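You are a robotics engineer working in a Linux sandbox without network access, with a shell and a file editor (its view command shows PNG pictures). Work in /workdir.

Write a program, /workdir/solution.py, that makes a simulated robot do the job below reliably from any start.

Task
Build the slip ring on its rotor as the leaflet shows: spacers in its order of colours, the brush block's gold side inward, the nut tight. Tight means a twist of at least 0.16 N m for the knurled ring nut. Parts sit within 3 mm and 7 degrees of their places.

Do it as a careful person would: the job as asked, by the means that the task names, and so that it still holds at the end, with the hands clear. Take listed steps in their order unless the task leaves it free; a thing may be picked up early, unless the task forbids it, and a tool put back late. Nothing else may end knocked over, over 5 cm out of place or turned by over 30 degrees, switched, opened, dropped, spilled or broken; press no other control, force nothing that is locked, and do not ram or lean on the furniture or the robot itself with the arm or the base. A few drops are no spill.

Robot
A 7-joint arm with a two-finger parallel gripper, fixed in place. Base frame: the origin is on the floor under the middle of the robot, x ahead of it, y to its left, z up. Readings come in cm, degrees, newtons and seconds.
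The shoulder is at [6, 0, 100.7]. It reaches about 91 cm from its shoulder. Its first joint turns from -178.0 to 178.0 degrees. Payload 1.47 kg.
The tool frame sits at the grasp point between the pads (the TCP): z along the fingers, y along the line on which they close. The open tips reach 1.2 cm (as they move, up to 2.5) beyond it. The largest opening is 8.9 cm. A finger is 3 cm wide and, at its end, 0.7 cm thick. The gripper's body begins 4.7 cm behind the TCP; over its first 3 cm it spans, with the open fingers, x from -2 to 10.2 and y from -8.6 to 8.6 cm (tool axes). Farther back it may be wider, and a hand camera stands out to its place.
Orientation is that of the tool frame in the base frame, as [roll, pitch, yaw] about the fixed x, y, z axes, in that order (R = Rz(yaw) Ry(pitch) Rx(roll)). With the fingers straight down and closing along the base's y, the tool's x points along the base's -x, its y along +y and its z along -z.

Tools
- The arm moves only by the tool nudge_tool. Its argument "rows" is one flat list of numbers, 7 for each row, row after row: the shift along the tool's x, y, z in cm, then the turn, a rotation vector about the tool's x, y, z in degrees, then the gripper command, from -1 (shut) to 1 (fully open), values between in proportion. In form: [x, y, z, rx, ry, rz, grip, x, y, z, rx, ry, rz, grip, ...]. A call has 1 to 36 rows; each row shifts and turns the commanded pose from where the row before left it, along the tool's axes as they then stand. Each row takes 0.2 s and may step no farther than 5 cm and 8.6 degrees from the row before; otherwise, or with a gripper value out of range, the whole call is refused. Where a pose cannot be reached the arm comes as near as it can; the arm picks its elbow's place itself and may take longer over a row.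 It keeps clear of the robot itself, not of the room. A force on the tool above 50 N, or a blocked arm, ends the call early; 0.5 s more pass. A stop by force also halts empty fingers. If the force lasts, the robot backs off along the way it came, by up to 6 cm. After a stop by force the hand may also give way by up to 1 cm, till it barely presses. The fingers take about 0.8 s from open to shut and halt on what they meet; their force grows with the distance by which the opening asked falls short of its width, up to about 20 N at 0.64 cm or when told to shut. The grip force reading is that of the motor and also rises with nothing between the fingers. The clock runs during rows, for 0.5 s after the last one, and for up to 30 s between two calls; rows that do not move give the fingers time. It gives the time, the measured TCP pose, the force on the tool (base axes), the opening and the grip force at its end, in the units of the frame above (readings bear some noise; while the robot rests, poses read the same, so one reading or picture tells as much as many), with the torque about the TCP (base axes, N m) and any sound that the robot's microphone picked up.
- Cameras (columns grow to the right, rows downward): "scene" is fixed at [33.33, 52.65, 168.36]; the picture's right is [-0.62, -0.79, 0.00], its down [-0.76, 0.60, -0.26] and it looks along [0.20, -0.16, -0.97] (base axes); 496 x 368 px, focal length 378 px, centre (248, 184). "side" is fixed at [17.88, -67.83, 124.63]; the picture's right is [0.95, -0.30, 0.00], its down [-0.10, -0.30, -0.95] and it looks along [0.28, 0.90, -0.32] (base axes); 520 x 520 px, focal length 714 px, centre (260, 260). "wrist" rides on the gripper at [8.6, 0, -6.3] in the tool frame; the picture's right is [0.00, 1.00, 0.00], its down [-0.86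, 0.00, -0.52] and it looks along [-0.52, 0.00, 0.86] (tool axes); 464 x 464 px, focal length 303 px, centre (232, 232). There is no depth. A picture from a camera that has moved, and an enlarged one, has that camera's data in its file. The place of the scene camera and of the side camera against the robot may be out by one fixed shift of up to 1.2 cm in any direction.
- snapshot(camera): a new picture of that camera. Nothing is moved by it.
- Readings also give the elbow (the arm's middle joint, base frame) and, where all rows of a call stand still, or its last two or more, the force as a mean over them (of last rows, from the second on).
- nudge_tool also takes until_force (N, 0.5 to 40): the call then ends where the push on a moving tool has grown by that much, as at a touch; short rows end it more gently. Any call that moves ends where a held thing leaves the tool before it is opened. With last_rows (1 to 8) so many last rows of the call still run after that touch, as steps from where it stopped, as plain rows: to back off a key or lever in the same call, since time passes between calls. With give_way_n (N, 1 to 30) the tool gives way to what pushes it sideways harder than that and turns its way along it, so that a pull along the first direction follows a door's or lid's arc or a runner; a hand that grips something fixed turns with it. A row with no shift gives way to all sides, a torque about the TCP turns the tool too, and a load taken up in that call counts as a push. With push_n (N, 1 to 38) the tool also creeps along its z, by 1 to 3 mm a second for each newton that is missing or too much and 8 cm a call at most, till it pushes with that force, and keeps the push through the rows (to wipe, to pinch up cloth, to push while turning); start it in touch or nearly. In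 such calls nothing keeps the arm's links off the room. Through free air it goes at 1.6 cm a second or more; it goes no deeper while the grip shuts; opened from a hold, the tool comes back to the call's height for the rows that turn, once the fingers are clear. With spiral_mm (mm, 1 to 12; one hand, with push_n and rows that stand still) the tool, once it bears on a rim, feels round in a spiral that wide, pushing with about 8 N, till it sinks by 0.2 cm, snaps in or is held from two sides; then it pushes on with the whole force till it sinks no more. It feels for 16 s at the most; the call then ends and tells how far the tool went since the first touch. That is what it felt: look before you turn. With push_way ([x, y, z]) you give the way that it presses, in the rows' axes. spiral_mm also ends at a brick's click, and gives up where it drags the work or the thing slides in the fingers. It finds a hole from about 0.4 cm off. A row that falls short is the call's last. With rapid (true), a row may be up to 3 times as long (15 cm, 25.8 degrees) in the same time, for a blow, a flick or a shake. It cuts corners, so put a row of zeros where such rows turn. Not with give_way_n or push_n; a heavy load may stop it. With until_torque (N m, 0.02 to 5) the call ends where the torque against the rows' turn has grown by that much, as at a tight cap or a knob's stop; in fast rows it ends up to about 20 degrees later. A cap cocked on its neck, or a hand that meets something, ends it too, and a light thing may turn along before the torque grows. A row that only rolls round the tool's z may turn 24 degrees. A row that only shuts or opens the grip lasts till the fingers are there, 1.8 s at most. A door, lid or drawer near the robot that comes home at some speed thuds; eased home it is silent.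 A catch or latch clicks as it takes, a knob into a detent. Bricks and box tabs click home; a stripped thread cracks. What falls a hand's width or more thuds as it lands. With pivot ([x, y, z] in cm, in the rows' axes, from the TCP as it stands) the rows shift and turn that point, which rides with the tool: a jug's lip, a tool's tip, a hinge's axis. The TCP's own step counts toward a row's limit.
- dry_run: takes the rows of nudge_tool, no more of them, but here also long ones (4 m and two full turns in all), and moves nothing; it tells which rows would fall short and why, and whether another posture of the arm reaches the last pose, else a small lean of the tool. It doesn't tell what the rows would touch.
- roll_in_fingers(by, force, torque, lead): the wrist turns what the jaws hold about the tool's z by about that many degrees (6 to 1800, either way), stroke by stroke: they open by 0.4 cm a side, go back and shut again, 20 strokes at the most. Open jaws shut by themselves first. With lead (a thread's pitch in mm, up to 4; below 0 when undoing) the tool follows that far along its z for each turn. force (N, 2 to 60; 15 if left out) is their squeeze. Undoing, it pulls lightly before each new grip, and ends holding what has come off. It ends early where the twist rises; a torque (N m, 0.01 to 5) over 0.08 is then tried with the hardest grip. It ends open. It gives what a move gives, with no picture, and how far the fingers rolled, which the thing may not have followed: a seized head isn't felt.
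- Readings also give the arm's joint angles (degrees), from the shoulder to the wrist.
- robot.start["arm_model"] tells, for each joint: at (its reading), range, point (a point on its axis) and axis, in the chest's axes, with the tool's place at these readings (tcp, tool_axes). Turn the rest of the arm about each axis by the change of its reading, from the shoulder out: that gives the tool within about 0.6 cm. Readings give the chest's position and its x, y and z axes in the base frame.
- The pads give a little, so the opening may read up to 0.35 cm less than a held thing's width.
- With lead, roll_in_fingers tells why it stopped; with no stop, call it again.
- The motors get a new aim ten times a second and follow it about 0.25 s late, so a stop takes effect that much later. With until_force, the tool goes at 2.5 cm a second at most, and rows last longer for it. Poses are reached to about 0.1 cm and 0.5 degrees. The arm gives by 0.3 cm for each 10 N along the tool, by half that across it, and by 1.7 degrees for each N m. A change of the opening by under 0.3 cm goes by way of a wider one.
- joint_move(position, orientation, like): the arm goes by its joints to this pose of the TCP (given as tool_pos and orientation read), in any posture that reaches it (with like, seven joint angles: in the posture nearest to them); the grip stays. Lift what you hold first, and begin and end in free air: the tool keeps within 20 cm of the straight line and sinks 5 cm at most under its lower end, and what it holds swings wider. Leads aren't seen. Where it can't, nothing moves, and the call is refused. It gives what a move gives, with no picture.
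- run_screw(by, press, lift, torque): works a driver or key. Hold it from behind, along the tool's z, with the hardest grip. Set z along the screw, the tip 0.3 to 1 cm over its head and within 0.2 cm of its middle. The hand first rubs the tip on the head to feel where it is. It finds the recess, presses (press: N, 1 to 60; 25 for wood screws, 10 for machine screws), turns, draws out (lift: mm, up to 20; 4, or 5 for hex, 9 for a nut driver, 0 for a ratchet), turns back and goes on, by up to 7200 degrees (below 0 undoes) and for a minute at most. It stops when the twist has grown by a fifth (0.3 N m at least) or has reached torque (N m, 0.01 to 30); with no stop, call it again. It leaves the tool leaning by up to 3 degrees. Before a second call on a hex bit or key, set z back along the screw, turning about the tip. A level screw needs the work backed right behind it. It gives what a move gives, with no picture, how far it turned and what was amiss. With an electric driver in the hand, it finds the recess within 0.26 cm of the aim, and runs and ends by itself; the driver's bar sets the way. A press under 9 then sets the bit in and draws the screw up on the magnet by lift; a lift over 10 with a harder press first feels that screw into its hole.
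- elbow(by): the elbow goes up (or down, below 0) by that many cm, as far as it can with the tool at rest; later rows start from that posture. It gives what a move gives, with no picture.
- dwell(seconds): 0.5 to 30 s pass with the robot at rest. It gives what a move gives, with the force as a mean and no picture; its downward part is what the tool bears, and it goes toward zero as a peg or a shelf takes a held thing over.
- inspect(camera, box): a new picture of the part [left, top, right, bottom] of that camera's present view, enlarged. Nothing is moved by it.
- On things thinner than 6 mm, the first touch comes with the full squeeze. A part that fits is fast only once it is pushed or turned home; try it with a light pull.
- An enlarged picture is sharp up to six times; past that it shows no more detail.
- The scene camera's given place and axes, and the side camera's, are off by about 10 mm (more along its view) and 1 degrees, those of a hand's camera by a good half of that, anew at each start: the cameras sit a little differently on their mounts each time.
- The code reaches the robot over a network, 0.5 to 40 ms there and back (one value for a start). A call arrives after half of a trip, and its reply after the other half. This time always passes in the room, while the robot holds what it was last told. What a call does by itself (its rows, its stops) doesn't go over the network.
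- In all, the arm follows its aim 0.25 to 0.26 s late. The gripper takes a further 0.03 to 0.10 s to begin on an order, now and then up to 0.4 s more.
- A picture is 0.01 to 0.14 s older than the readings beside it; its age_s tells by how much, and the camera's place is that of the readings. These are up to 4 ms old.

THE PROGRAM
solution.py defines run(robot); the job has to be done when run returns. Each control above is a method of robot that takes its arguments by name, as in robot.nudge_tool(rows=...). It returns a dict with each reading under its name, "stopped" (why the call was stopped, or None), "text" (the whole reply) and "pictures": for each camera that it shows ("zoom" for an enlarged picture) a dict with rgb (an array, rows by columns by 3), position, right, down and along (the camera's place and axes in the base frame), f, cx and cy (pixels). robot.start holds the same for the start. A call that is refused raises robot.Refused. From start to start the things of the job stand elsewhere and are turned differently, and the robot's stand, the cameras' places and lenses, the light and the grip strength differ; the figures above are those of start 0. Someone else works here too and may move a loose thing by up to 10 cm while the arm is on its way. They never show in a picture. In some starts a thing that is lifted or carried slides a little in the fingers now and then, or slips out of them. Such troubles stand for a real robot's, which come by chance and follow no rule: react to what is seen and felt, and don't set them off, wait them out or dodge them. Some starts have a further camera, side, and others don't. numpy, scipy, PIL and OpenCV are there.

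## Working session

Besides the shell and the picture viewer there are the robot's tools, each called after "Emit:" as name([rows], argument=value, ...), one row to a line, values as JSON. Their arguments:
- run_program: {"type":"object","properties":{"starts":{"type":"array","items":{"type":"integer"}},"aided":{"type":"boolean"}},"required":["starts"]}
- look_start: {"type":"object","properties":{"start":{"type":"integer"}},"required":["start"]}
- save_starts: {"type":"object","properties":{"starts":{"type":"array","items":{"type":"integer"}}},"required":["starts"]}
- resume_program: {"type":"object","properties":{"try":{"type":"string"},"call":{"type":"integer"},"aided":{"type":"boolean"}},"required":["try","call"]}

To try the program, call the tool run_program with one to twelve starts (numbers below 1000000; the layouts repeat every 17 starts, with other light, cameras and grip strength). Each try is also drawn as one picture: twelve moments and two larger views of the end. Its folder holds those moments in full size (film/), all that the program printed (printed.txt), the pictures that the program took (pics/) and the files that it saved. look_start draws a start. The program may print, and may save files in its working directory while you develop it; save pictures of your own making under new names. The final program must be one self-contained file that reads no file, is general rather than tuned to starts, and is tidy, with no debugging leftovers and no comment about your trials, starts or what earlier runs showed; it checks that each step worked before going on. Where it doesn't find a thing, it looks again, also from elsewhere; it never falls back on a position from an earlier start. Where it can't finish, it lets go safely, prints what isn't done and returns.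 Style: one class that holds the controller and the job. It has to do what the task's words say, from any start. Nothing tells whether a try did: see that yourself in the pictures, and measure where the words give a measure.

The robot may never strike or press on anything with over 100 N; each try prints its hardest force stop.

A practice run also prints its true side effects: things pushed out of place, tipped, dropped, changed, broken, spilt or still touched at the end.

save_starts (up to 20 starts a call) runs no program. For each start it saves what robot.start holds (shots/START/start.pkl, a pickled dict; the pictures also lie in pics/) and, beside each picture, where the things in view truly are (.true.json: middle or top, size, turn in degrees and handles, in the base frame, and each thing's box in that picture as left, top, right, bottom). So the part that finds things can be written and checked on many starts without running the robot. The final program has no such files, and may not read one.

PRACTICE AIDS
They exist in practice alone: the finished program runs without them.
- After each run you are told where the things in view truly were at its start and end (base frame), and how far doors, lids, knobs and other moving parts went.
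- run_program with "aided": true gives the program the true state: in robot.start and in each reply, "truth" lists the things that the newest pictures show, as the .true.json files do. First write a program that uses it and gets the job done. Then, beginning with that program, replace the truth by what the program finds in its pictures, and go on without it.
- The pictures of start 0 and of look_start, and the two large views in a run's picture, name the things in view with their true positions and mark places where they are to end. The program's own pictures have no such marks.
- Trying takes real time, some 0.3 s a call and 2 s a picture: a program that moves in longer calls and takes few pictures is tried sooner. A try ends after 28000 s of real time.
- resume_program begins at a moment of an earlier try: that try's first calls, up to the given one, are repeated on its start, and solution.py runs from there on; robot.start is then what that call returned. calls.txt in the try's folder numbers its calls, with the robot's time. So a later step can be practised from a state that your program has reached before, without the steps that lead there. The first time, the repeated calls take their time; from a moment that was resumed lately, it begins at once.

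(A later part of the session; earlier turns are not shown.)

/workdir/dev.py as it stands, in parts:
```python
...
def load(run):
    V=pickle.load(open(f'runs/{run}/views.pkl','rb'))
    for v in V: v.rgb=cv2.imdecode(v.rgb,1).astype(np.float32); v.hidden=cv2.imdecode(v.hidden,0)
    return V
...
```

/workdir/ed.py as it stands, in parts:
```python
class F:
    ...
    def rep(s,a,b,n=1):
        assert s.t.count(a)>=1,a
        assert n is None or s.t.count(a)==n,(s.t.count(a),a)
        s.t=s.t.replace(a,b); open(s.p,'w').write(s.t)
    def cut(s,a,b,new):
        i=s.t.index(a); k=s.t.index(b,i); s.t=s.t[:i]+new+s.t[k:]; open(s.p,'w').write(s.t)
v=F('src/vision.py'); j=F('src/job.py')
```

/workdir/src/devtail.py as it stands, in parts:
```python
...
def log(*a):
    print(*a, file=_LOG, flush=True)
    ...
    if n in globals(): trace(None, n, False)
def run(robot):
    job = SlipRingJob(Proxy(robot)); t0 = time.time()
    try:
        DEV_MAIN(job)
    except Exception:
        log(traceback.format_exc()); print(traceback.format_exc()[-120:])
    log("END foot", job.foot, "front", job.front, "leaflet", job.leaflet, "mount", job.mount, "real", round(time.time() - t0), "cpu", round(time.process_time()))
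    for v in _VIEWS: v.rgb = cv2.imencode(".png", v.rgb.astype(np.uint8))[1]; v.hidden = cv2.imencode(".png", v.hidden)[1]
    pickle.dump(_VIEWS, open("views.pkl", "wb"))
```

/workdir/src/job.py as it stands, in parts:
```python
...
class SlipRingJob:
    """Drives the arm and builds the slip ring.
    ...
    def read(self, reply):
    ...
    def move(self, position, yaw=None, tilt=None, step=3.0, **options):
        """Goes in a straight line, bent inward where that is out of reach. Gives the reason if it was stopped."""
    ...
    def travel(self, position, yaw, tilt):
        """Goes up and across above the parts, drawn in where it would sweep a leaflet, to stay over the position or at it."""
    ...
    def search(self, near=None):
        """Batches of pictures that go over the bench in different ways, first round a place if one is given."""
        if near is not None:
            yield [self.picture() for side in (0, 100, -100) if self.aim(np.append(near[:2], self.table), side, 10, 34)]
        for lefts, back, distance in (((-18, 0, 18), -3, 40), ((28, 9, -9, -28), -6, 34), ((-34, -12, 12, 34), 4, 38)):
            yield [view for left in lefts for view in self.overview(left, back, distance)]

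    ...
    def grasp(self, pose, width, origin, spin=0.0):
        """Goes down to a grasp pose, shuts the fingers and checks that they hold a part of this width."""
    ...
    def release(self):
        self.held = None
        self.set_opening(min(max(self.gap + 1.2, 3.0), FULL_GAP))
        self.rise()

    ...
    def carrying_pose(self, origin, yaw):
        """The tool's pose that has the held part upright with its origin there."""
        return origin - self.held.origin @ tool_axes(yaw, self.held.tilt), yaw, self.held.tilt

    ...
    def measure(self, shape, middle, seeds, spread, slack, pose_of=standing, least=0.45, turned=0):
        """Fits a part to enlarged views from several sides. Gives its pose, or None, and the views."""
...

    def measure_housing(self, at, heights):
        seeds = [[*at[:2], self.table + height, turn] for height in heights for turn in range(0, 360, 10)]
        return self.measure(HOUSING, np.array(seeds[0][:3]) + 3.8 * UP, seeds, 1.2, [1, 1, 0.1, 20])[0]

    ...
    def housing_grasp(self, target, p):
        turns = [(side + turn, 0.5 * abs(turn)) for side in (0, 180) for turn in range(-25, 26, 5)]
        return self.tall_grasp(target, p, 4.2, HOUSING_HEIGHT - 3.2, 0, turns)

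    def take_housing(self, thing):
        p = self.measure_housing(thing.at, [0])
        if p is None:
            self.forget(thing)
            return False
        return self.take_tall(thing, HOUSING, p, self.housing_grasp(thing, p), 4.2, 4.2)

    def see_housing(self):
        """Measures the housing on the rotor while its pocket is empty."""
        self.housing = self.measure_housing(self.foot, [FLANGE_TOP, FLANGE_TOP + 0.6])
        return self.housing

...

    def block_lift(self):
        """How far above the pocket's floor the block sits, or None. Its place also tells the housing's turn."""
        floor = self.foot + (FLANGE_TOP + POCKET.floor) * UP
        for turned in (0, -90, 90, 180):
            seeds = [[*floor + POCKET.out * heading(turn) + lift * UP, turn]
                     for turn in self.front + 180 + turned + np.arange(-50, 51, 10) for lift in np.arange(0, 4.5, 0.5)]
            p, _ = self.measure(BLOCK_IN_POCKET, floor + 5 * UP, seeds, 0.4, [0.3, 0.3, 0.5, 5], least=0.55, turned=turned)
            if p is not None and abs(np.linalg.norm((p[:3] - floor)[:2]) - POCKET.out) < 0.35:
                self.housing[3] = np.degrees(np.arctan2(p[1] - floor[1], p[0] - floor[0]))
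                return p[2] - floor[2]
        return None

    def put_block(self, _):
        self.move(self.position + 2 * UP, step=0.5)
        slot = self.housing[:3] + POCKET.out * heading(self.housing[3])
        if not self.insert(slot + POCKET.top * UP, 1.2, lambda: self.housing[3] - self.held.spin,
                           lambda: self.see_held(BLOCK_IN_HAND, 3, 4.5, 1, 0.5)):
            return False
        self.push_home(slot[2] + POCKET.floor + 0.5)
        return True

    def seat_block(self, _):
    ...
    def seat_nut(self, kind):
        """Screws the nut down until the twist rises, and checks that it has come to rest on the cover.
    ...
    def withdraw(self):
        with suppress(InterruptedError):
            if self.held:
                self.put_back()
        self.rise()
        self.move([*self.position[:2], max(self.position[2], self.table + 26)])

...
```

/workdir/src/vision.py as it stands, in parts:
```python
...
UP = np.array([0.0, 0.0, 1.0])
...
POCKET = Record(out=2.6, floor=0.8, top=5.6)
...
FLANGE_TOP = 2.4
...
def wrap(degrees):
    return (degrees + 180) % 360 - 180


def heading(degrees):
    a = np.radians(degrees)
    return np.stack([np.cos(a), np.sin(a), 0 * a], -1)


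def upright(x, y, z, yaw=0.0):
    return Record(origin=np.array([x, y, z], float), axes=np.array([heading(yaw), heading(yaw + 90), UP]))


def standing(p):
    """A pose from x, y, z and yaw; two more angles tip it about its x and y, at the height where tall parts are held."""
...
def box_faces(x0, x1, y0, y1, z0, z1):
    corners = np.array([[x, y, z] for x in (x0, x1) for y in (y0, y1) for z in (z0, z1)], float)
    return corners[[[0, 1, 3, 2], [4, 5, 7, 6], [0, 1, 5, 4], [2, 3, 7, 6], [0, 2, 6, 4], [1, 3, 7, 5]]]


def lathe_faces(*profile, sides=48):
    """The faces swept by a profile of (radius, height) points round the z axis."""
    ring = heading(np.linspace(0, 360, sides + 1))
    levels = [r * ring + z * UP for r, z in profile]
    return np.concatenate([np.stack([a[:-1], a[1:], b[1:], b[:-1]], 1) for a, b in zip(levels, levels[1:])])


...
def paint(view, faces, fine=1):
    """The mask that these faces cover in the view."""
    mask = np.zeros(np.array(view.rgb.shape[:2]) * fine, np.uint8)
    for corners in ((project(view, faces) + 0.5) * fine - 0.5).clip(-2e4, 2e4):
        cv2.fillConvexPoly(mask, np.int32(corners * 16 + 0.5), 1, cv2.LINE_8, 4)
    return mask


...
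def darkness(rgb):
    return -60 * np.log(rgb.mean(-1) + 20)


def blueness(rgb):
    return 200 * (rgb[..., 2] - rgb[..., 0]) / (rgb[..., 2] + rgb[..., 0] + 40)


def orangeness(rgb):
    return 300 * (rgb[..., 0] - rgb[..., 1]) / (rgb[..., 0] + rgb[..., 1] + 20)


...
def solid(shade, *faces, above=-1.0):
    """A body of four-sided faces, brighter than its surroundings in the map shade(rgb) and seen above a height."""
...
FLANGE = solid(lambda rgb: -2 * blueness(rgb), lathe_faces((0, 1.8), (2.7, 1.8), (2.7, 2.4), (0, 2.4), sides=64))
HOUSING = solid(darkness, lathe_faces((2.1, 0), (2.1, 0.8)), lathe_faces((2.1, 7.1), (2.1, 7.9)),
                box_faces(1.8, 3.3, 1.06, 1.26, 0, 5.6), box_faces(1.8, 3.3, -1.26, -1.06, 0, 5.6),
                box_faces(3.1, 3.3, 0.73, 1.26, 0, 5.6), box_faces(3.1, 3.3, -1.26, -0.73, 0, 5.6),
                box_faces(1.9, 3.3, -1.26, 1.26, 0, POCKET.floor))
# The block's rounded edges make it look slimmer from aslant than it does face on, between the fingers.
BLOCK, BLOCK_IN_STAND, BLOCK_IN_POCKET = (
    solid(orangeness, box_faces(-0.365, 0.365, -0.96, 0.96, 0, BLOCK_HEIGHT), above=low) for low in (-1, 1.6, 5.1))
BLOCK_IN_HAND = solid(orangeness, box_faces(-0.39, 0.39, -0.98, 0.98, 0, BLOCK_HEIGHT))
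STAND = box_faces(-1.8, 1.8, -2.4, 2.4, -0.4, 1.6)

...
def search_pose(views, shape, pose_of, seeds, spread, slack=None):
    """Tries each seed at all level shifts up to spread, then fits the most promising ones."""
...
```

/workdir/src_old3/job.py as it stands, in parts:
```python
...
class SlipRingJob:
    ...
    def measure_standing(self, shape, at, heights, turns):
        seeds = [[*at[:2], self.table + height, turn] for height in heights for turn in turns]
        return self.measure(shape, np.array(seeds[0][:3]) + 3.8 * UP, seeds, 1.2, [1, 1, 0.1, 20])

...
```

```bash
cd /workdir && python3 - <<'E'
from ed import *
v.rep('''def blueness(rgb):''','''def blueness(rgb):''') if False else None
v.rep('''def orangeness(rgb):''','''def greyness(rgb):
    """Evenly high on light and dark greys, and low on both the bright bench and the blue plate."""
    blue, dark = blueness(rgb), darkness(rgb)
    return 2 * np.minimum(dark - 1.3 * (blue - np.median(blue)).clip(0), np.percentile(dark, 25) + 35)


def orangeness(rgb):''')
v.cut('HOUSING = solid(darkness,','# The block\'s rounded edges','''HOUSING, HOUSING_ON_ROTOR = (
    solid(shade, lathe_faces((2.1, 0), (2.1, 0.8)), lathe_faces((2.1, 7.1), (2.1, 7.9)),
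          box_faces(1.8, 3.3, 1.06, 1.26, 0, 5.6), box_faces(1.8, 3.3, -1.26, -1.06, 0, 5.6),
          box_faces(3.1, 3.3, 0.73, 1.26, 0, 5.6), box_faces(3.1, 3.3, -1.26, -0.73, 0, 5.6),
          box_faces(1.9, 3.3, -1.26, 1.26, 0, POCKET.floor)) for shade in (darkness, greyness))
''')
j.rep('''    def measure_housing(self, at, heights):''','''    def measure_housing(self, shape, at, heights):''')
j.rep('''return self.measure(HOUSING, np.array(seeds[0][:3])''','''return self.measure(shape, np.array(seeds[0][:3])''')
j.rep('''self.measure_housing(thing.at, [0])''','''self.measure_housing(HOUSING, thing.at, [0])''')
j.rep('''self.measure_housing(self.foot, [FLANGE_TOP''','''self.measure_housing(HOUSING_ON_ROTOR, self.foot, [FLANGE_TOP''')
E
cat ed.py; grep -n -A8 "^HOUSING, " src/vision.py; ls runs/026_start301; grep -n "block_lift" runs/026_start30[1-4]/log.txt; cat build.py; cat lg.py
```

```text
class F:
    def __init__(s,p): s.p=p; s.t=open(p).read()
    def rep(s,a,b,n=1):
        assert s.t.count(a)>=1,a
        assert n is None or s.t.count(a)==n,(s.t.count(a),a)
        s.t=s.t.replace(a,b); open(s.p,'w').write(s.t)
    def cut(s,a,b,new):
        i=s.t.index(a); k=s.t.index(b,i); s.t=s.t[:i]+new+s.t[k:]; open(s.p,'w').write(s.t)
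v=F('src/vision.py'); j=F('src/job.py')
265:HOUSING, HOUSING_ON_ROTOR = (
266-    solid(shade, lathe_faces((2.1, 0), (2.1, 0.8)), lathe_faces((2.1, 7.1), (2.1, 7.9)),
267-          box_faces(1.8, 3.3, 1.06, 1.26, 0, 5.6), box_faces(1.8, 3.3, -1.26, -1.06, 0, 5.6),
268-          box_faces(3.1, 3.3, 0.73, 1.26, 0, 5.6), box_faces(3.1, 3.3, -1.26, -0.73, 0, 5.6),
269-          box_faces(1.9, 3.3, -1.26, 1.26, 0, POCKET.floor)) for shade in (darkness, greyness))
270-# The block's rounded edges make it look slimmer from aslant than it does face on, between the fingers.
271-BLOCK, BLOCK_IN_STAND, BLOCK_IN_POCKET = (
272-    solid(orangeness, box_faces(-0.365, 0.365, -0.96, 0.96, 0, BLOCK_HEIGHT), above=low) for low in (-1, 1.6, 5.1))
273-BLOCK_IN_HAND = solid(orangeness, box_faces(-0.39, 0.39, -0.98, 0.98, 0, BLOCK_HEIGHT))
calls.txt
film
film.png
log.txt
pics
printed.txt
solution.py
views.pkl
runs/026_start301/log.txt:486:block_lift() -> 0.00
runs/026_start301/log.txt:590:block_lift() -> -0.03
runs/026_start302/log.txt:498:block_lift() -> -0.01
runs/026_start302/log.txt:599:block_lift() -> -0.04
runs/026_start303/log.txt:583:block_lift() -> -0.08
runs/026_start303/log.txt:604:block_lift() -> 0.03
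runs/026_start303/log.txt:710:block_lift() -> None
runs/026_start304/log.txt:576:block_lift() -> -0.01
runs/026_start304/log.txt:597:block_lift() -> 0.01
runs/026_start304/log.txt:706:block_lift() -> -0.01
runs/026_start304/log.txt:727:block_lift() -> -0.04
import sys
src=open('src/vision.py').read()+open('src/job.py').read()
if len(sys.argv)>1 and sys.argv[1]=='final':
    open('solution.py','w').write(src)
else:
    main=open(sys.argv[1]).read() if len(sys.argv)>1 else 'def DEV_MAIN(job): job.run()\n'
    tr=open('src/trace.txt').read()
    open('solution.py','w').write(src+'\n'+tr+'\n'+main+open('src/devtail.py').read())
compile(open('solution.py').read(),'s','exec')
import sys,re,glob
# lg.py RUN... : only the noteworthy lines of each log
for run in [r for a in sys.argv[1:] for r in sorted(glob.glob(f'runs/{a}*'))]:
    out=[]; lifts=[]; view=''; nut=[]; faces=[]
    L=open(run+'/log.txt').read().split('\n')
    for i,l in enumerate(L):
        m=re.search(r'view(\d+)$',l); view=m[1] if m else view
        note=None
        if l.startswith('HELD'):
            m=re.search(r'(True|False) .*moved \[([^\]]*)\] tilt \S+ \((\S+)\) spin (\S+) .*q (\S+)',l); d=[abs(float(x)) for x in m[2].split()]
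            if m[1]=='False' or max(d)>0.3 or abs(float(m[3]))>3 or abs(float(m[4]))>3.5 or float(m[5])<0.62: note=l
        elif l.startswith('ring_lift'):
            v=l.split('-> ')[1]; lifts.append(v)
            if v=='None' or abs(float(v))>0.25: note=l
        elif l.startswith('block_face'): faces.append(l.split('-> ')[1][:2])
        elif re.match(r'(take_\w+|insert|put_ring|grasp|approach).*-> False|(ring_grasp|tall_grasp|read_leaflet).*-> None|press|put_back|draw_clear|block_lift.*(None|[1-9]\.|0\.[2-9])|measure.*\(None|Trace|\w*Error',l): note=l
        elif l.startswith('NEW') and any(x.startswith('NEW') for x in L[:i]): note=l[:70]
        elif 'roll_' in l: nut.append(re.sub(r'.*fingers rolled: (\S+).*?(stopped: .*)?$',r'\1 \2',l).strip()[:60])
        elif l.startswith('  #') and 'elbow' not in l and re.search('heard|spiral|out of reach|left|blocked|above|limit',l): note=re.sub(r" j\[[^]]*\]|'push_way[^}]*| F\[[^]]*\]",'',l)
        if note: out.append(f' L{i} v{view} '+note.strip().replace('kind=','')[:140])
    hs=[re.search(r'-> \(\[([^\]]*)\]',l) for l in L if l.startswith('measure')]
    print('==',run[5:],open(run+'/printed.txt').read().strip()[-150:].replace('The slip ring is built and its nut is tight.','ok')); print(' nut',nut) if len(nut) not in (4,5) or 'rose' not in nut[-1] else 0; [print(o) for o in out[:int(__import__('os').environ.get('N',14))]]
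```

```bash
cd /workdir && cat > h6.py <<'E'
from dev import *
import re,glob
out=[]
for run in sorted(glob.glob('runs/02[56]*'))[int(sys.argv[1])::2]:
    V=load(run[5:]); L=open(run+'/log.txt').read().split('\n'); seen=[]; res=[]
    for l in L:
        m=re.search(r'inspect view(\d+)$',l)
        if m: seen.append(int(m[1]))
        if l.startswith('measure'): ml=l
        if l.startswith('block_lift') and 'None' not in l:
            views=[V[i] for i in seen[-2:]]; st=views[0].state; foot,front=st['foot'],st['front']
            p=np.array([float(x) for x in re.search(r'-> \(\[([^\]]*)\]',ml)[1].split()])
            ang=np.degrees(np.arctan2(p[1]-foot[1],p[0]-foot[0]))
            r=[]
            for mask in (0,1):
                if mask:
                    for v in views: v.hidden|=paint(v,box_faces(-0.5,0.5,-1.1,1.1,4.6,6.7)@standing(p).axes+p[:3])
                h,q=search_pose(views,HOUSING_ON_ROTOR,standing,[[*foot+2.4*UP,ang+a] for a in (-6,-3,0,3,6)],0.2,[0.2,0.2,0.1,20])
                r.append(f'{wrap(h[3]-front-180):5.1f} q{q:.2f} z{h[2]-foot[2]:.2f}')
            print(run[5:],f'pos {wrap(ang-front-180):5.1f} own {wrap(2*(p[3]-front-180))/2:5.1f} | housing',*r,flush=True)
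E
python3 h6.py 0 > o1.txt & python3 h6.py 1 > o2.txt; wait; cat o1.txt o2.txt | sort -s -k1,1
```

```text
025_start200 pos   0.4 own   2.2 | housing   1.2 q0.60 z2.36   0.8 q0.69 z2.36
025_start200 pos   0.5 own   2.9 | housing   3.9 q0.56 z2.41   2.0 q0.66 z2.38
025_start202 pos  -2.9 own  -1.6 | housing  -1.6 q0.64 z2.39  -1.5 q0.77 z2.39
025_start202 pos  -1.2 own  -0.1 | housing  -0.3 q0.57 z2.36  -0.4 q0.68 z2.36
025_start203 pos   0.7 own   2.9 | housing   1.2 q0.62 z2.34   1.2 q0.73 z2.33
025_start203 pos   2.7 own   2.4 | housing   2.0 q0.56 z2.39   2.0 q0.66 z2.38
025_start204 pos   0.9 own  -0.1 | housing   0.5 q0.65 z2.37   0.1 q0.74 z2.37
025_start204 pos   0.7 own   0.3 | housing   0.3 q0.58 z2.39  -0.3 q0.67 z2.35
025_start205 pos  -1.0 own  -0.3 | housing  -0.7 q0.62 z2.38  -0.7 q0.73 z2.38
025_start205 pos   0.7 own   1.5 | housing   0.3 q0.57 z2.34   0.2 q0.69 z2.33
025_start209 pos  -2.5 own  -0.5 | housing  -1.3 q0.60 z2.37  -1.2 q0.70 z2.36
025_start209 pos  -2.4 own   2.8 | housing  -0.5 q0.54 z2.47  -0.8 q0.63 z2.50
025_start211 pos  -2.0 own  -1.7 | housing  -1.3 q0.67 z2.41  -1.3 q0.78 z2.40
025_start211 pos  -1.9 own   0.2 | housing  -0.9 q0.61 z2.43  -0.7 q0.72 z2.42
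025_start212 pos  -1.6 own   0.5 | housing   0.8 q0.62 z2.43   0.7 q0.72 z2.42
025_start212 pos  -2.1 own  -1.3 | housing  -1.1 q0.58 z2.44  -1.0 q0.71 z2.43
026_start301 pos  -2.2 own  -1.8 | housing  -2.0 q0.66 z2.43  -2.0 q0.79 z2.43
026_start301 pos  -1.3 own  -2.3 | housing  -2.7 q0.63 z2.40  -2.5 q0.76 z2.39
026_start302 pos   1.1 own   0.9 | housing   0.3 q0.62 z2.39   0.2 q0.70 z2.40
026_start302 pos   2.0 own   1.6 | housing   2.4 q0.63 z2.35   2.4 q0.67 z2.34
026_start303 pos  -3.8 own  -1.2 | housing  -1.8 q0.60 z2.31  -1.8 q0.62 z2.31
026_start303 pos   1.4 own   2.1 | housing   2.1 q0.71 z2.42   2.1 q0.74 z2.42
026_start304 pos  -3.4 own  -0.8 | housing  -0.5 q0.58 z2.38  -0.6 q0.67 z2.37
026_start304 pos   1.8 own   2.7 | housing   2.7 q0.65 z2.42   2.6 q0.75 z2.42
026_start304 pos   3.7 own   4.9 | housing   6.8 q0.61 z2.42   6.7 q0.66 z2.42
026_start304 pos   0.6 own   0.2 | housing   0.9 q0.59 z2.31   1.0 q0.69 z2.32
026_start305 pos   3.1 own   2.5 | housing   0.8 q0.66 z2.37   0.8 q0.77 z2.37
026_start305 pos   2.3 own   0.5 | housing   0.9 q0.60 z2.42   0.9 q0.71 z2.42
026_start306 pos  -2.5 own  -0.6 | housing  -1.8 q0.66 z2.37  -1.9 q0.69 z2.37
026_start306 pos  -1.4 own  -1.0 | housing  -1.6 q0.61 z2.38  -1.5 q0.65 z2.38
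026_start307 pos  -1.4 own  -2.1 | housing  -0.7 q0.58 z2.36  -0.6 q0.69 z2.35
026_start307 pos   0.0 own  -0.4 | housing  -0.3 q0.61 z2.39  -0.3 q0.73 z2.39
026_start308 pos  -0.1 own   0.4 | housing  -0.3 q0.56 z2.42  -0.2 q0.66 z2.42
026_start308 pos   1.1 own  -0.6 | housing  -0.0 q0.59 z2.49   0.1 q0.70 z2.48
026_start309 pos  -1.7 own  -3.3 | housing  -1.9 q0.61 z2.42  -1.8 q0.72 z2.42
026_start309 pos  -3.4 own  -2.3 | housing  -2.9 q0.57 z2.51  -3.0 q0.69 z2.51
026_start309 pos   0.3 own  -3.3 | housing  -2.0 q0.54 z2.47  -2.0 q0.64 z2.47
026_start310 pos  -1.9 own  -0.3 | housing  -1.3 q0.66 z2.37  -1.3 q0.76 z2.36
026_start310 pos  -3.1 own  -1.6 | housing  -2.9 q0.60 z2.34  -3.0 q0.72 z2.33
026_start311 pos  -0.0 own   3.3 | housing   0.6 q0.61 z2.37   0.5 q0.73 z2.37
026_start311 pos  -1.4 own   0.7 | housing  -0.9 q0.56 z2.38  -0.9 q0.67 z2.38
026_start312 pos  -2.1 own  -0.4 | housing  -0.7 q0.65 z2.42  -0.6 q0.76 z2.41
026_start312 pos  -0.0 own   0.2 | housing   0.1 q0.57 z2.37   0.1 q0.69 z2.36
```

```bash
cd /workdir && python3 - <<'E'
from ed import *
j.cut('    def block_lift(self):','    def put_block','''    def block_lift(self):
        """How far above the pocket's floor the block sits, or None. It also measures the housing's turn anew."""
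        seat = self.foot + FLANGE_TOP * UP
        floor = seat + POCKET.floor * UP
        for side in (0, -90, 90, 180):
            seeds = [[*floor + POCKET.out * heading(turn) + lift * UP, turn]
                     for turn in self.front + 180 + side + np.arange(-50, 51, 10) for lift in np.arange(0, 4.5, 0.5)]
            p, views = self.measure(BLOCK_IN_POCKET, floor + 5 * UP, seeds, 0.4, [0.3, 0.3, 0.5, 5],
                                    least=0.55, turned=side)
            if p is None or abs(np.linalg.norm((p[:3] - floor)[:2]) - POCKET.out) > 0.35:
                continue
            for view in views:
                view.hidden |= paint(view, BLOCK_TOP @ standing(p).axes + p[:3])
            turn = np.degrees(np.arctan2(p[1] - floor[1], p[0] - floor[0]))
            seeds = [[*seat, turn + more] for more in range(-6, 7, 3)]
            housing, quality = search_pose(views, HOUSING_ON_ROTOR, standing, seeds, 0.2, [0.2, 0.2, 0.1, 20])
            self.housing[3] = housing[3] if quality > 0.55 else turn
            return p[2] - floor[2]
        return None

''')
v.rep('STAND = box_faces(-1.8','BLOCK_TOP = box_faces(-0.5, 0.5, -1.1, 1.1, 4.6, 6.7)\nSTAND = box_faces(-1.8')
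E
cat src/trace.txt; cat d_res.py; python3 - <<'E'
s=open('/workdir/src/devtail.py').read()
if 'HOUSING TURN' not in s:
    s=s.replace('''def run(robot):''','''_turn = SlipRingJob.housing_turn
def housing_turn(self):
    log(f"HOUSING TURN {wrap(self.housing[3] - self.front - 180):.1f}"); return _turn(self)
SlipRingJob.housing_turn = housing_turn
def run(robot):''')
    open('/workdir/src/devtail.py','w').write(s)
s=open('/workdir/lg.py').read()
if 'turns' not in s:
    s=s.replace("nut=[]; faces=[]","nut=[]; faces=[]; turns=[]").replace("        elif l.startswith('block_face')","        elif l.startswith('HOUSING TURN'): turns.append(l.split()[-1])\n        elif l.startswith('block_face')").replace(",'ok')); print(' nut'",",'ok'),'turns',*turns); print(' nut'")
    open('/workdir/lg.py','w').write(s)
E
grep -n "^39[5-9]\|^40[0-2]" runs/026_start303/calls.txt | cut -c1-150; sed -n 680,712p runs/026_start303/log.txt | cut -c1-220
```

```text
TRACE_M = "read_order ring_grasp take_ring approach grasp insert ring_lift put_ring add tall_grasp take_tall take_housing take_block lower press put_back set_down block_lift true_up_housing measure find_fallen set_upright retrieve draw_clear"
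TRACE_F = "find_plate calibrate read_leaflet block_face block_end search_pose"
def DEV_MAIN(job):
    job.robot.start["pictures"] = job.robot._r.snapshot(camera="wrist")["pictures"]
    job.survey()
    for kind in ("blue", "cover", "nut", "block"):
        take = {"housing": job.take_housing, "block": job.take_block}.get(kind, job.take_ring)
        log("==== SLIP", kind); t0 = _N[0]
        try:
            for _ in range(4):
                if job.fetch(kind, take): break
                job.forget(Record(kind=kind), alike=True)
                job.retrieve(kind, job.foot)
            print(kind, "ok" if job.held else "NOTAKE", _N[0] - t0, end="; ")
            with suppress(InterruptedError):
                if job.held: job.put_back()
        except RuntimeError as e:
            print(kind, "FAIL", e, end="; ")
        log("add(x)")
    job.withdraw()
395:395 928.6 s nudge_tool
396:396 928.7 s inspect
397:397 935.4 s nudge_tool
398:398 935.5 s inspect
399:399 937.0 s nudge_tool
  #375 nudge n10 {'until_force': 5} t744.1 [27.96, -44.71, 87.79] [-179.8, 0.4, -63.6] F[0.0, 0.1, 0.1] gap4.44 j[-69, 12, 5, 118, -1, 51, 0]
lower([ 27.94 -44.88  87.77], None) -> 0.02
  #376 nudge n1  t744.8 [27.92, -44.97, 87.84] [179.8, -0.1, -63.5] F[-0.2, 0.7, 0.4] gap4.44 j[-69, 12, 5, 118, -2, 50, 1]
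  #377 nudge n1  t745.6 [27.98, -44.87, 87.81] [179.8, -0.1, -63.5] F[-0.5, -0.1, -0.7] gap4.44 j[-69, 12, 5, 118, -2, 50, 1]
  #378 nudge n1  t746.7 [27.95, -44.9, 87.83] [-179.8, 0.2, -63.6] F[0.02, -0.15, 0.38] gap2.95 j[-69, 12, 5, 118, -1, 51, 0]
  #379 roll_ n0 {'by': 540, 'force': 15, 'torque': 0.2, 'lead': 1.0} t785.0 [27.87, -44.9, 87.7] [-179.2, 0.6, -63.9] F[0.02, -0.04, 0.04] gap4.39 j[-51, 12, -14, 117, 5, 51, -4] fingers rolled: 540.0 strokes: 5
  #380 nudge n1  t785.8 [28.02, -44.89, 87.86] [-179.9, -0.2, -63.9] F[-0.4, 0.3, 0.5] gap4.39 j[-50, 12, -14, 118, 4, 50, -3]
  #381 nudge n1  t786.5 [27.91, -44.87, 87.7] [-179.9, -0.1, -63.9] F[0.1, 0.3, 0.2] gap4.39 j[-50, 12, -14, 118, 4, 50, -3]
  #382 nudge n1  t787.6 [27.9, -44.84, 87.72] [-180.0, -0.1, -63.9] F[-0.16, -0.04, -0.14] gap2.97 j[-50, 12, -15, 118, 4, 50, -3]
  #383 roll_ n0 {'by': 540, 'force': 15, 'torque': 0.2, 'lead': 1.0} t825.7 [27.97, -44.84, 87.6] [-180.0, 0.4, -64.1] F[0.27, -0.03, 0.28] gap4.39 j[-42, 13, -23, 118, 6, 51, -4] fingers rolled: 540.0 strokes: 5
  #384 nudge n1  t826.4 [27.96, -44.86, 87.68] [-180.0, 0.4, -64.1] F[-0.5, 0.2, 0.9] gap4.39 j[-42, 13, -23, 118, 6, 51, -4]
  #385 nudge n1  t827.5 [27.95, -44.87, 87.69] [-180.0, 0.4, -64.1] F[-0.15, -0.13, 0.2] gap2.96 j[-42, 13, -23, 118, 6, 51, -4]
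  #386 roll_ n0 {'by': 540, 'force': 15, 'torque': 0.2, 'lead': 1.0} t865.6 [27.91, -44.93, 87.55] [179.8, -0.1, 175.8] F[0.07, 0.23, -0.06] gap4.41 j[-23, 16, -43, 118, 14, 52, 110] fingers rolled: 540.0 strokes: 5
  #387 nudge n1  t866.3 [27.98, -44.92, 87.86] [179.9, 0.3, 175.8] F[-0.5, 1.0, 0.9] gap4.41 j[-23, 16, -43, 118, 14, 52, 110]
  #388 nudge n1  t867.4 [27.94, -44.93, 87.71] [179.9, 0.3, 175.9] F[-0.1, -0.16, 0.18] gap2.93 j[-23, 16, -43, 118, 14, 52, 110]
  #389 roll_ n0 {'by': 540, 'force': 15, 'torque': 0.2, 'lead': 1.0} t912.8 [27.9, -44.92, 87.63] [-179.6, 0.8, -126.1] F[0.17, 0.06, -0.12] gap4.45 j[-30, 14, -36, 118, 12, 51, 53] fingers rolled: 499.0 strokes: 5 stopp
  #390 nudge n1  t913.8 [27.9, -44.92, 87.63] [-179.6, 0.8, -126.1] F[0.16, 0.08, 0.06] gap5.61 j[-30, 14, -36, 118, 12, 51, 53]
  #391 nudge n2  t914.7 [27.83, -44.77, 90.19] [180.0, 0.6, -126.1] F[0.4, 0.3, -1.0] gap5.61 j[-29, 12, -37, 116, 9, 55, 55]
  #392 inspect view96
ring_lift(nut) -> 0.23
add(nut) -> None
  #393 nudge n27  t920.8 [31.13, -39.64, 97.5] [-180.0, 5.0, 61.0] F[-0.6, 0.0, -0.1] gap8.88 j[-31, -2, -24, 118, -6, 61, -114]
  #394 inspect view97
  #395 nudge n36  t928.6 [21.63, -43.76, 97.54] [179.8, 5.4, 171.1] F[-0.5, -0.8, 0.2] gap8.88 j[-39, -3, -33, 119, 4, 61, 115]
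  #396 inspect view98
search_pose() -> ([ 26.52 -43.56  80.52 132.4 ], 0.41)
  #397 nudge n27  t935.4 [34.06, -45.39, 97.5] [-179.8, 5.0, -4.1] F[0.7, 0.1, -0.3] gap8.88 j[-41, 15, -18, 97, 1, 72, -55]
  #398 inspect view99
search_pose() -> ([ 26.45 -43.55  80.59 132.11], 0.21)
measure(<>, [ 27.94 -44.88  82.06]) -> (None, (<>, <>, <>))
block_lift() -> None
  #399 nudge n1  t937.0 [34.07, -45.37, 99.95] [179.8, 5.2, -4.3] F[0.9, -0.5, -0.6] gap8.88 j[-40, 14, -18, 94, 0, 75, -54]
END foot [ 27.94 -44.88  73.86] front -45.0307202588768 leaflet namespace(origin=array([ 41.83, -54.97,  73.86]), axes=array([[ 0.71, -0.7 , -0.  ],
```

```bash
cd /workdir && cat > d_turn.py <<'E'
def DEV_MAIN(job):
    job.robot.start["pictures"] = job.robot._r.snapshot(camera="wrist")["pictures"]
    job.foot = np.array([27.94, -44.88, 73.86]); job.table = 73.86; job.front = -45.03
    job.leaflet = upright(41.83, -54.97, 73.86, -45.03)
    job.mount = np.array([-0.15, 0.53, -0.28, -0.01, -0.11, 0.32]); job.stack = 11.1
    job.housing = np.array([27.94, -44.88, 76.3, 135.0]); job.done = ["housing", "block"]
    print(job.seat_nut("nut"))
    job.withdraw()
E
python3 build.py d_turn.py
```

```text
(no output)
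```

Emit:
resume_program(try="026_start303", call=399)

```text
start 303: the program ran to its end; ended at 780 s after 9 calls; force stops 1, the hardest at 56 N; side effects: none; picture: runs/027_start303/film.png
truly, at the start (base frame, cm): ball bearing middle [54.9, -33.6, 74.5], turned 158.0 degrees; red spacer middle [15.4, -42.8, 74.4], turned 117.0 degrees; brass contact ring middle [24.0, -61.9, 74.4], turned 24.0 degrees; purple spacer middle [39.0, -34.6, 74.4], turned -32.0 degrees; brass contact ring middle [28.4, -58.4, 74.4], turned -132.0 degrees; green spacer middle [24.3, -31.0, 74.4], turned -61.0 degrees; brass contact ring middle [44.5, -39.1, 74.4], turned -7.0 degrees; blue spacer middle [47.4, -29.1, 74.4], turned -24.0 degrees; ball bearing middle [16.2, -50.8, 74.5], turned -149.0 degrees; clear housing middle [36.8, -49.3, 77.9], turned -148.0 degrees; orange brush block middle [15.6, -61.8, 77.7], turned -146.0 degrees; end cover middle [4.1, -59.5, 74.4], turned 153.0 degrees; knurled ring nut middle [6.8, -51.5, 74.6], turned 150.0 degrees; slip ring rotor middle [27.9, -44.9, 80.4], turned -135.0 degrees; brush stand middle [15.6, -61.8, 74.9], turned -146.0 degrees; leaflet middle [49.0, -62.0, 87.3], turned -135.0 degrees
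truly, at the end (base frame, cm): ball bearing middle [53.3, -32.5, 74.5], turned 158.0 degrees; red spacer middle [16.1, -42.8, 74.4], turned 112.0 degrees; brass contact ring middle [24.0, -61.9, 74.4], turned 24.0 degrees; purple spacer middle [38.4, -35.3, 74.4], turned -32.0 degrees; brass contact ring middle [28.6, -58.4, 74.4], turned -132.0 degrees; green spacer middle [24.3, -31.0, 74.4], turned -61.0 degrees; brass contact ring middle [44.5, -39.1, 74.4], turned -7.0 degrees; blue spacer middle [47.4, -29.1, 74.4], turned -24.0 degrees; ball bearing middle [28.5, -45.3, 77.8], turned -168.0 degrees; clear housing middle [34.8, -50.5, 77.9], turned -132.0 degrees; orange brush block middle [15.6, -62.4, 77.7], turned -149.0 degrees; end cover middle [4.1, -59.5, 74.4], turned 153.0 degrees; knurled ring nut middle [6.8, -51.5, 74.6], turned 150.0 degrees; slip ring rotor middle [29.5, -46.2, 81.1], turned -143.0 degrees; leaflet middle [49.0, -62.0, 87.3], turned -135.0 degrees; brush stand middle [15.8, -62.7, 74.9], turned -149.0 degrees
False
```

View /workdir/runs/027_start303/film.png

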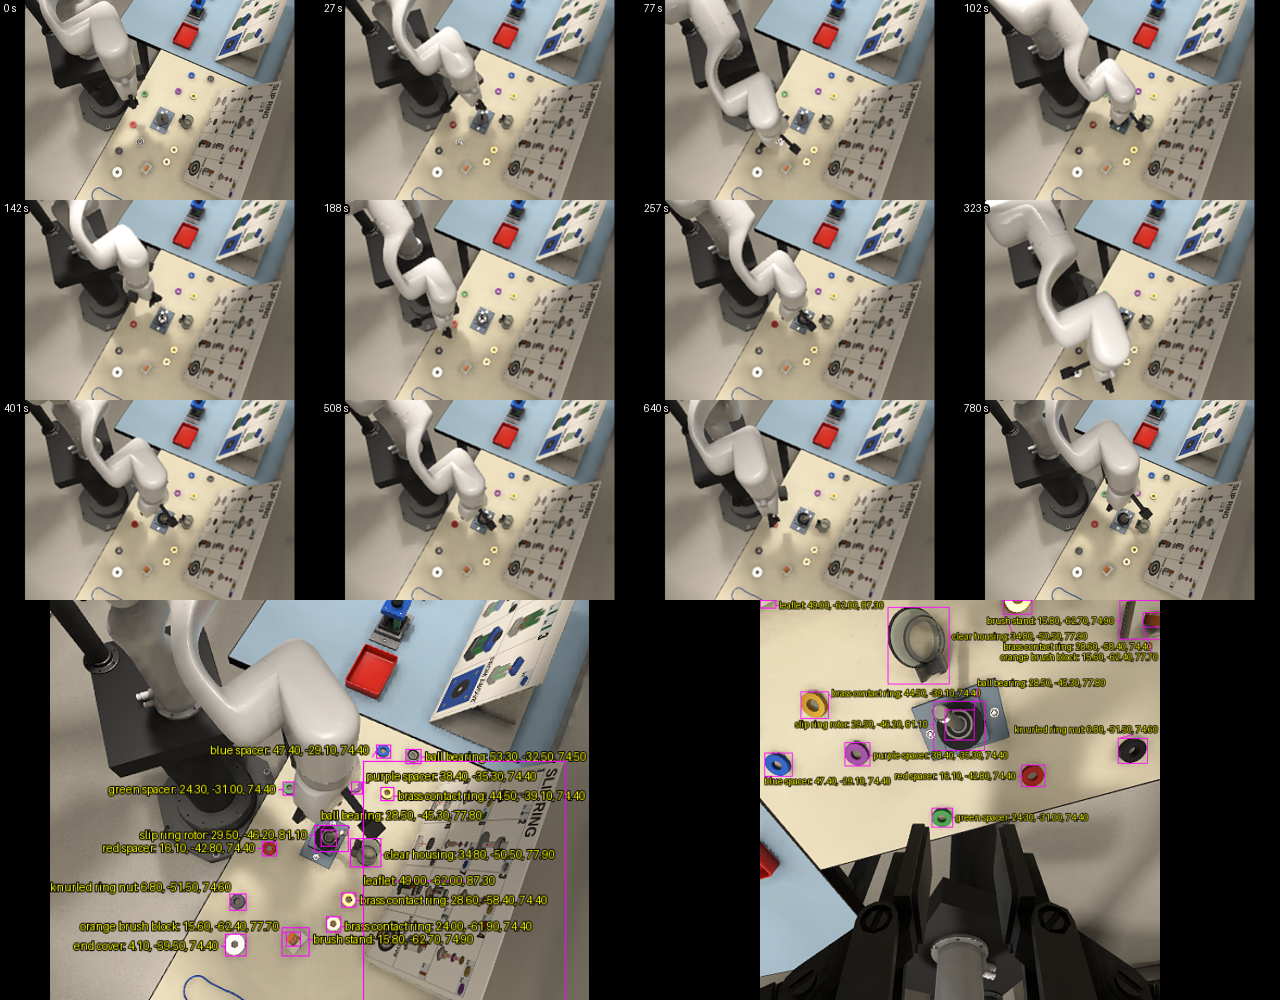

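```bash
cd /workdir && cut -c1-200 runs/027_start303/log.txt | head -20; paste <(head -70 runs/027_start303/calls.txt) <(head -70 runs/026_start303/calls.txt) | awk 'NR%4==0' ; wc -l runs/027_start303/calls.txt
```

```text
  #1 nudge n18  t772.1 [27.86, -44.86, 90.09] [-179.9, 0.1, -64.1] F[0.1, 0.1, 0.1] gap4.41 j[-31, 12, -34, 116, 8, 54, -6] stops so far: 1, the hardest at 56 N
  #2 nudge n1  t772.8 [27.98, -44.88, 90.09] [-180.0, 0.1, -64.0] F[-0.1, 0.5, 0.0] gap4.41 j[-31, 12, -34, 116, 8, 54, -6] stops so far: 1, the hardest at 56 N
  #3 nudge n9 {'until_force': 5} t775.1 [27.99, -44.92, 88.09] [-180.0, 0.1, -64.0] F[0.9, -0.1, 0.7] gap4.41 j[-32, 14, -34, 118, 10, 52, -7] stops so far: 1, the hardest at 56 N
lower([ 27.94 -44.88  87.98], None) -> 0.11
  #4 nudge n1  t775.9 [27.94, -44.94, 88.06] [180.0, -0.3, -63.9] F[1.1, 0.4, -0.6] gap4.41 j[-32, 13, -34, 118, 10, 51, -7] stops so far: 1, the hardest at 56 N
  #5 nudge n1  t777.0 [27.92, -44.94, 88.06] [180.0, -0.3, -63.9] F[-0.06, 0.1, 0.08] gap0.0 j[-32, 13, -34, 118, 10, 51, -7] stops so far: 1, the hardest at 56 N
  #6 nudge n1  t778.1 [27.92, -44.94, 88.06] [180.0, -0.3, -63.9] F[0.09, 0.3, 0.17] gap3.0 j[-32, 13, -34, 118, 10, 51, -7] stops so far: 1, the hardest at 56 N
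  #7 nudge n2  t779.1 [27.94, -44.85, 90.13] [-180.0, -0.4, -63.9] F[1.0, 0.0, 0.2] gap3.0 j[-31, 11, -34, 117, 8, 54, -6] stops so far: 1, the hardest at 56 N
  #8 nudge n4  t780.4 [27.96, -44.92, 99.8] [180.0, -0.3, -63.9] F[-0.5, -0.9, -1.6] gap3.0 j[-30, 5, -35, 106, 3, 69, -2] stops so far: 1, the hardest at 56 N
END foot [ 27.94 -44.88  73.86] front -45.03 leaflet namespace(origin=array([ 41.83, -54.97,  73.86]), axes=array([[ 0.71, -0.71, -0.  ],
       [ 0.71,  0.71,  0.  ],
       [ 0.  ,  0.  ,  1.  ]])) mount [-0.15  0.53 -0.28 -0.01 -0.11  0.32] real 5 cpu 1
4 7.3 s nudge_tool	4 7.4 s nudge_tool
8 12.3 s nudge_tool	8 12.4 s nudge_tool
12 15.8 s snapshot	12 15.8 s snapshot
16 19.5 s inspect	16 19.5 s inspect
20 30.0 s inspect	20 30.0 s inspect
24 52.5 s nudge_tool	24 52.5 s nudge_tool
28 62.8 s inspect	28 63.0 s inspect
32 82.6 s inspect	32 82.9 s inspect
36 87.8 s nudge_tool	36 88.4 s nudge_tool
40 93.3 s nudge_tool	40 93.9 s nudge_tool
44 102.4 s nudge_tool	44 103.0 s nudge_tool
48 106.4 s nudge_tool	48 107.1 s nudge_tool
52 113.2 s nudge_tool	52 113.9 s nudge_tool
56 118.8 s nudge_tool	56 119.6 s nudge_tool
60 122.3 s snapshot	60 123.5 s snapshot
64 132.4 s snapshot	64 133.7 s snapshot
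68 150.0 s inspect	68 151.3 s inspect
408 runs/027_start303/calls.txt
```

```bash
cd /workdir && cat > d_turn.py <<'E'
def DEV_MAIN(job):
    job.run()
    pick = int(abs(job.foot[0]) * 1000) % 3
    if len(job.done) == 13 and pick == 0:
        by = (110, -60, 25, -12)[int(abs(job.foot[1]) * 1000) % 4]
        log("==== INJECT", by)
        p = np.array([*job.foot[:2], job.table + FLANGE_TOP, job.housing[3]])
        job.stack -= 1.2
        pose = job.housing_grasp(job.foot, p); job.opening = 5.6
        if pose is not None and job.travel(*pose) and job.grasp(pose, 4.2, p[:3], p[3]):
            job.move(*job.carrying_pose(p[:3], job.yaw + by), until_torque=0.3)
            job.release()
            try: print("injected", by, job.seat_nut("nut"))
            except RuntimeError as e: print("injected", by, e)
        else: print("no injection")
        job.withdraw()
E
python3 build.py d_turn.py
```

```text
(no output)
```

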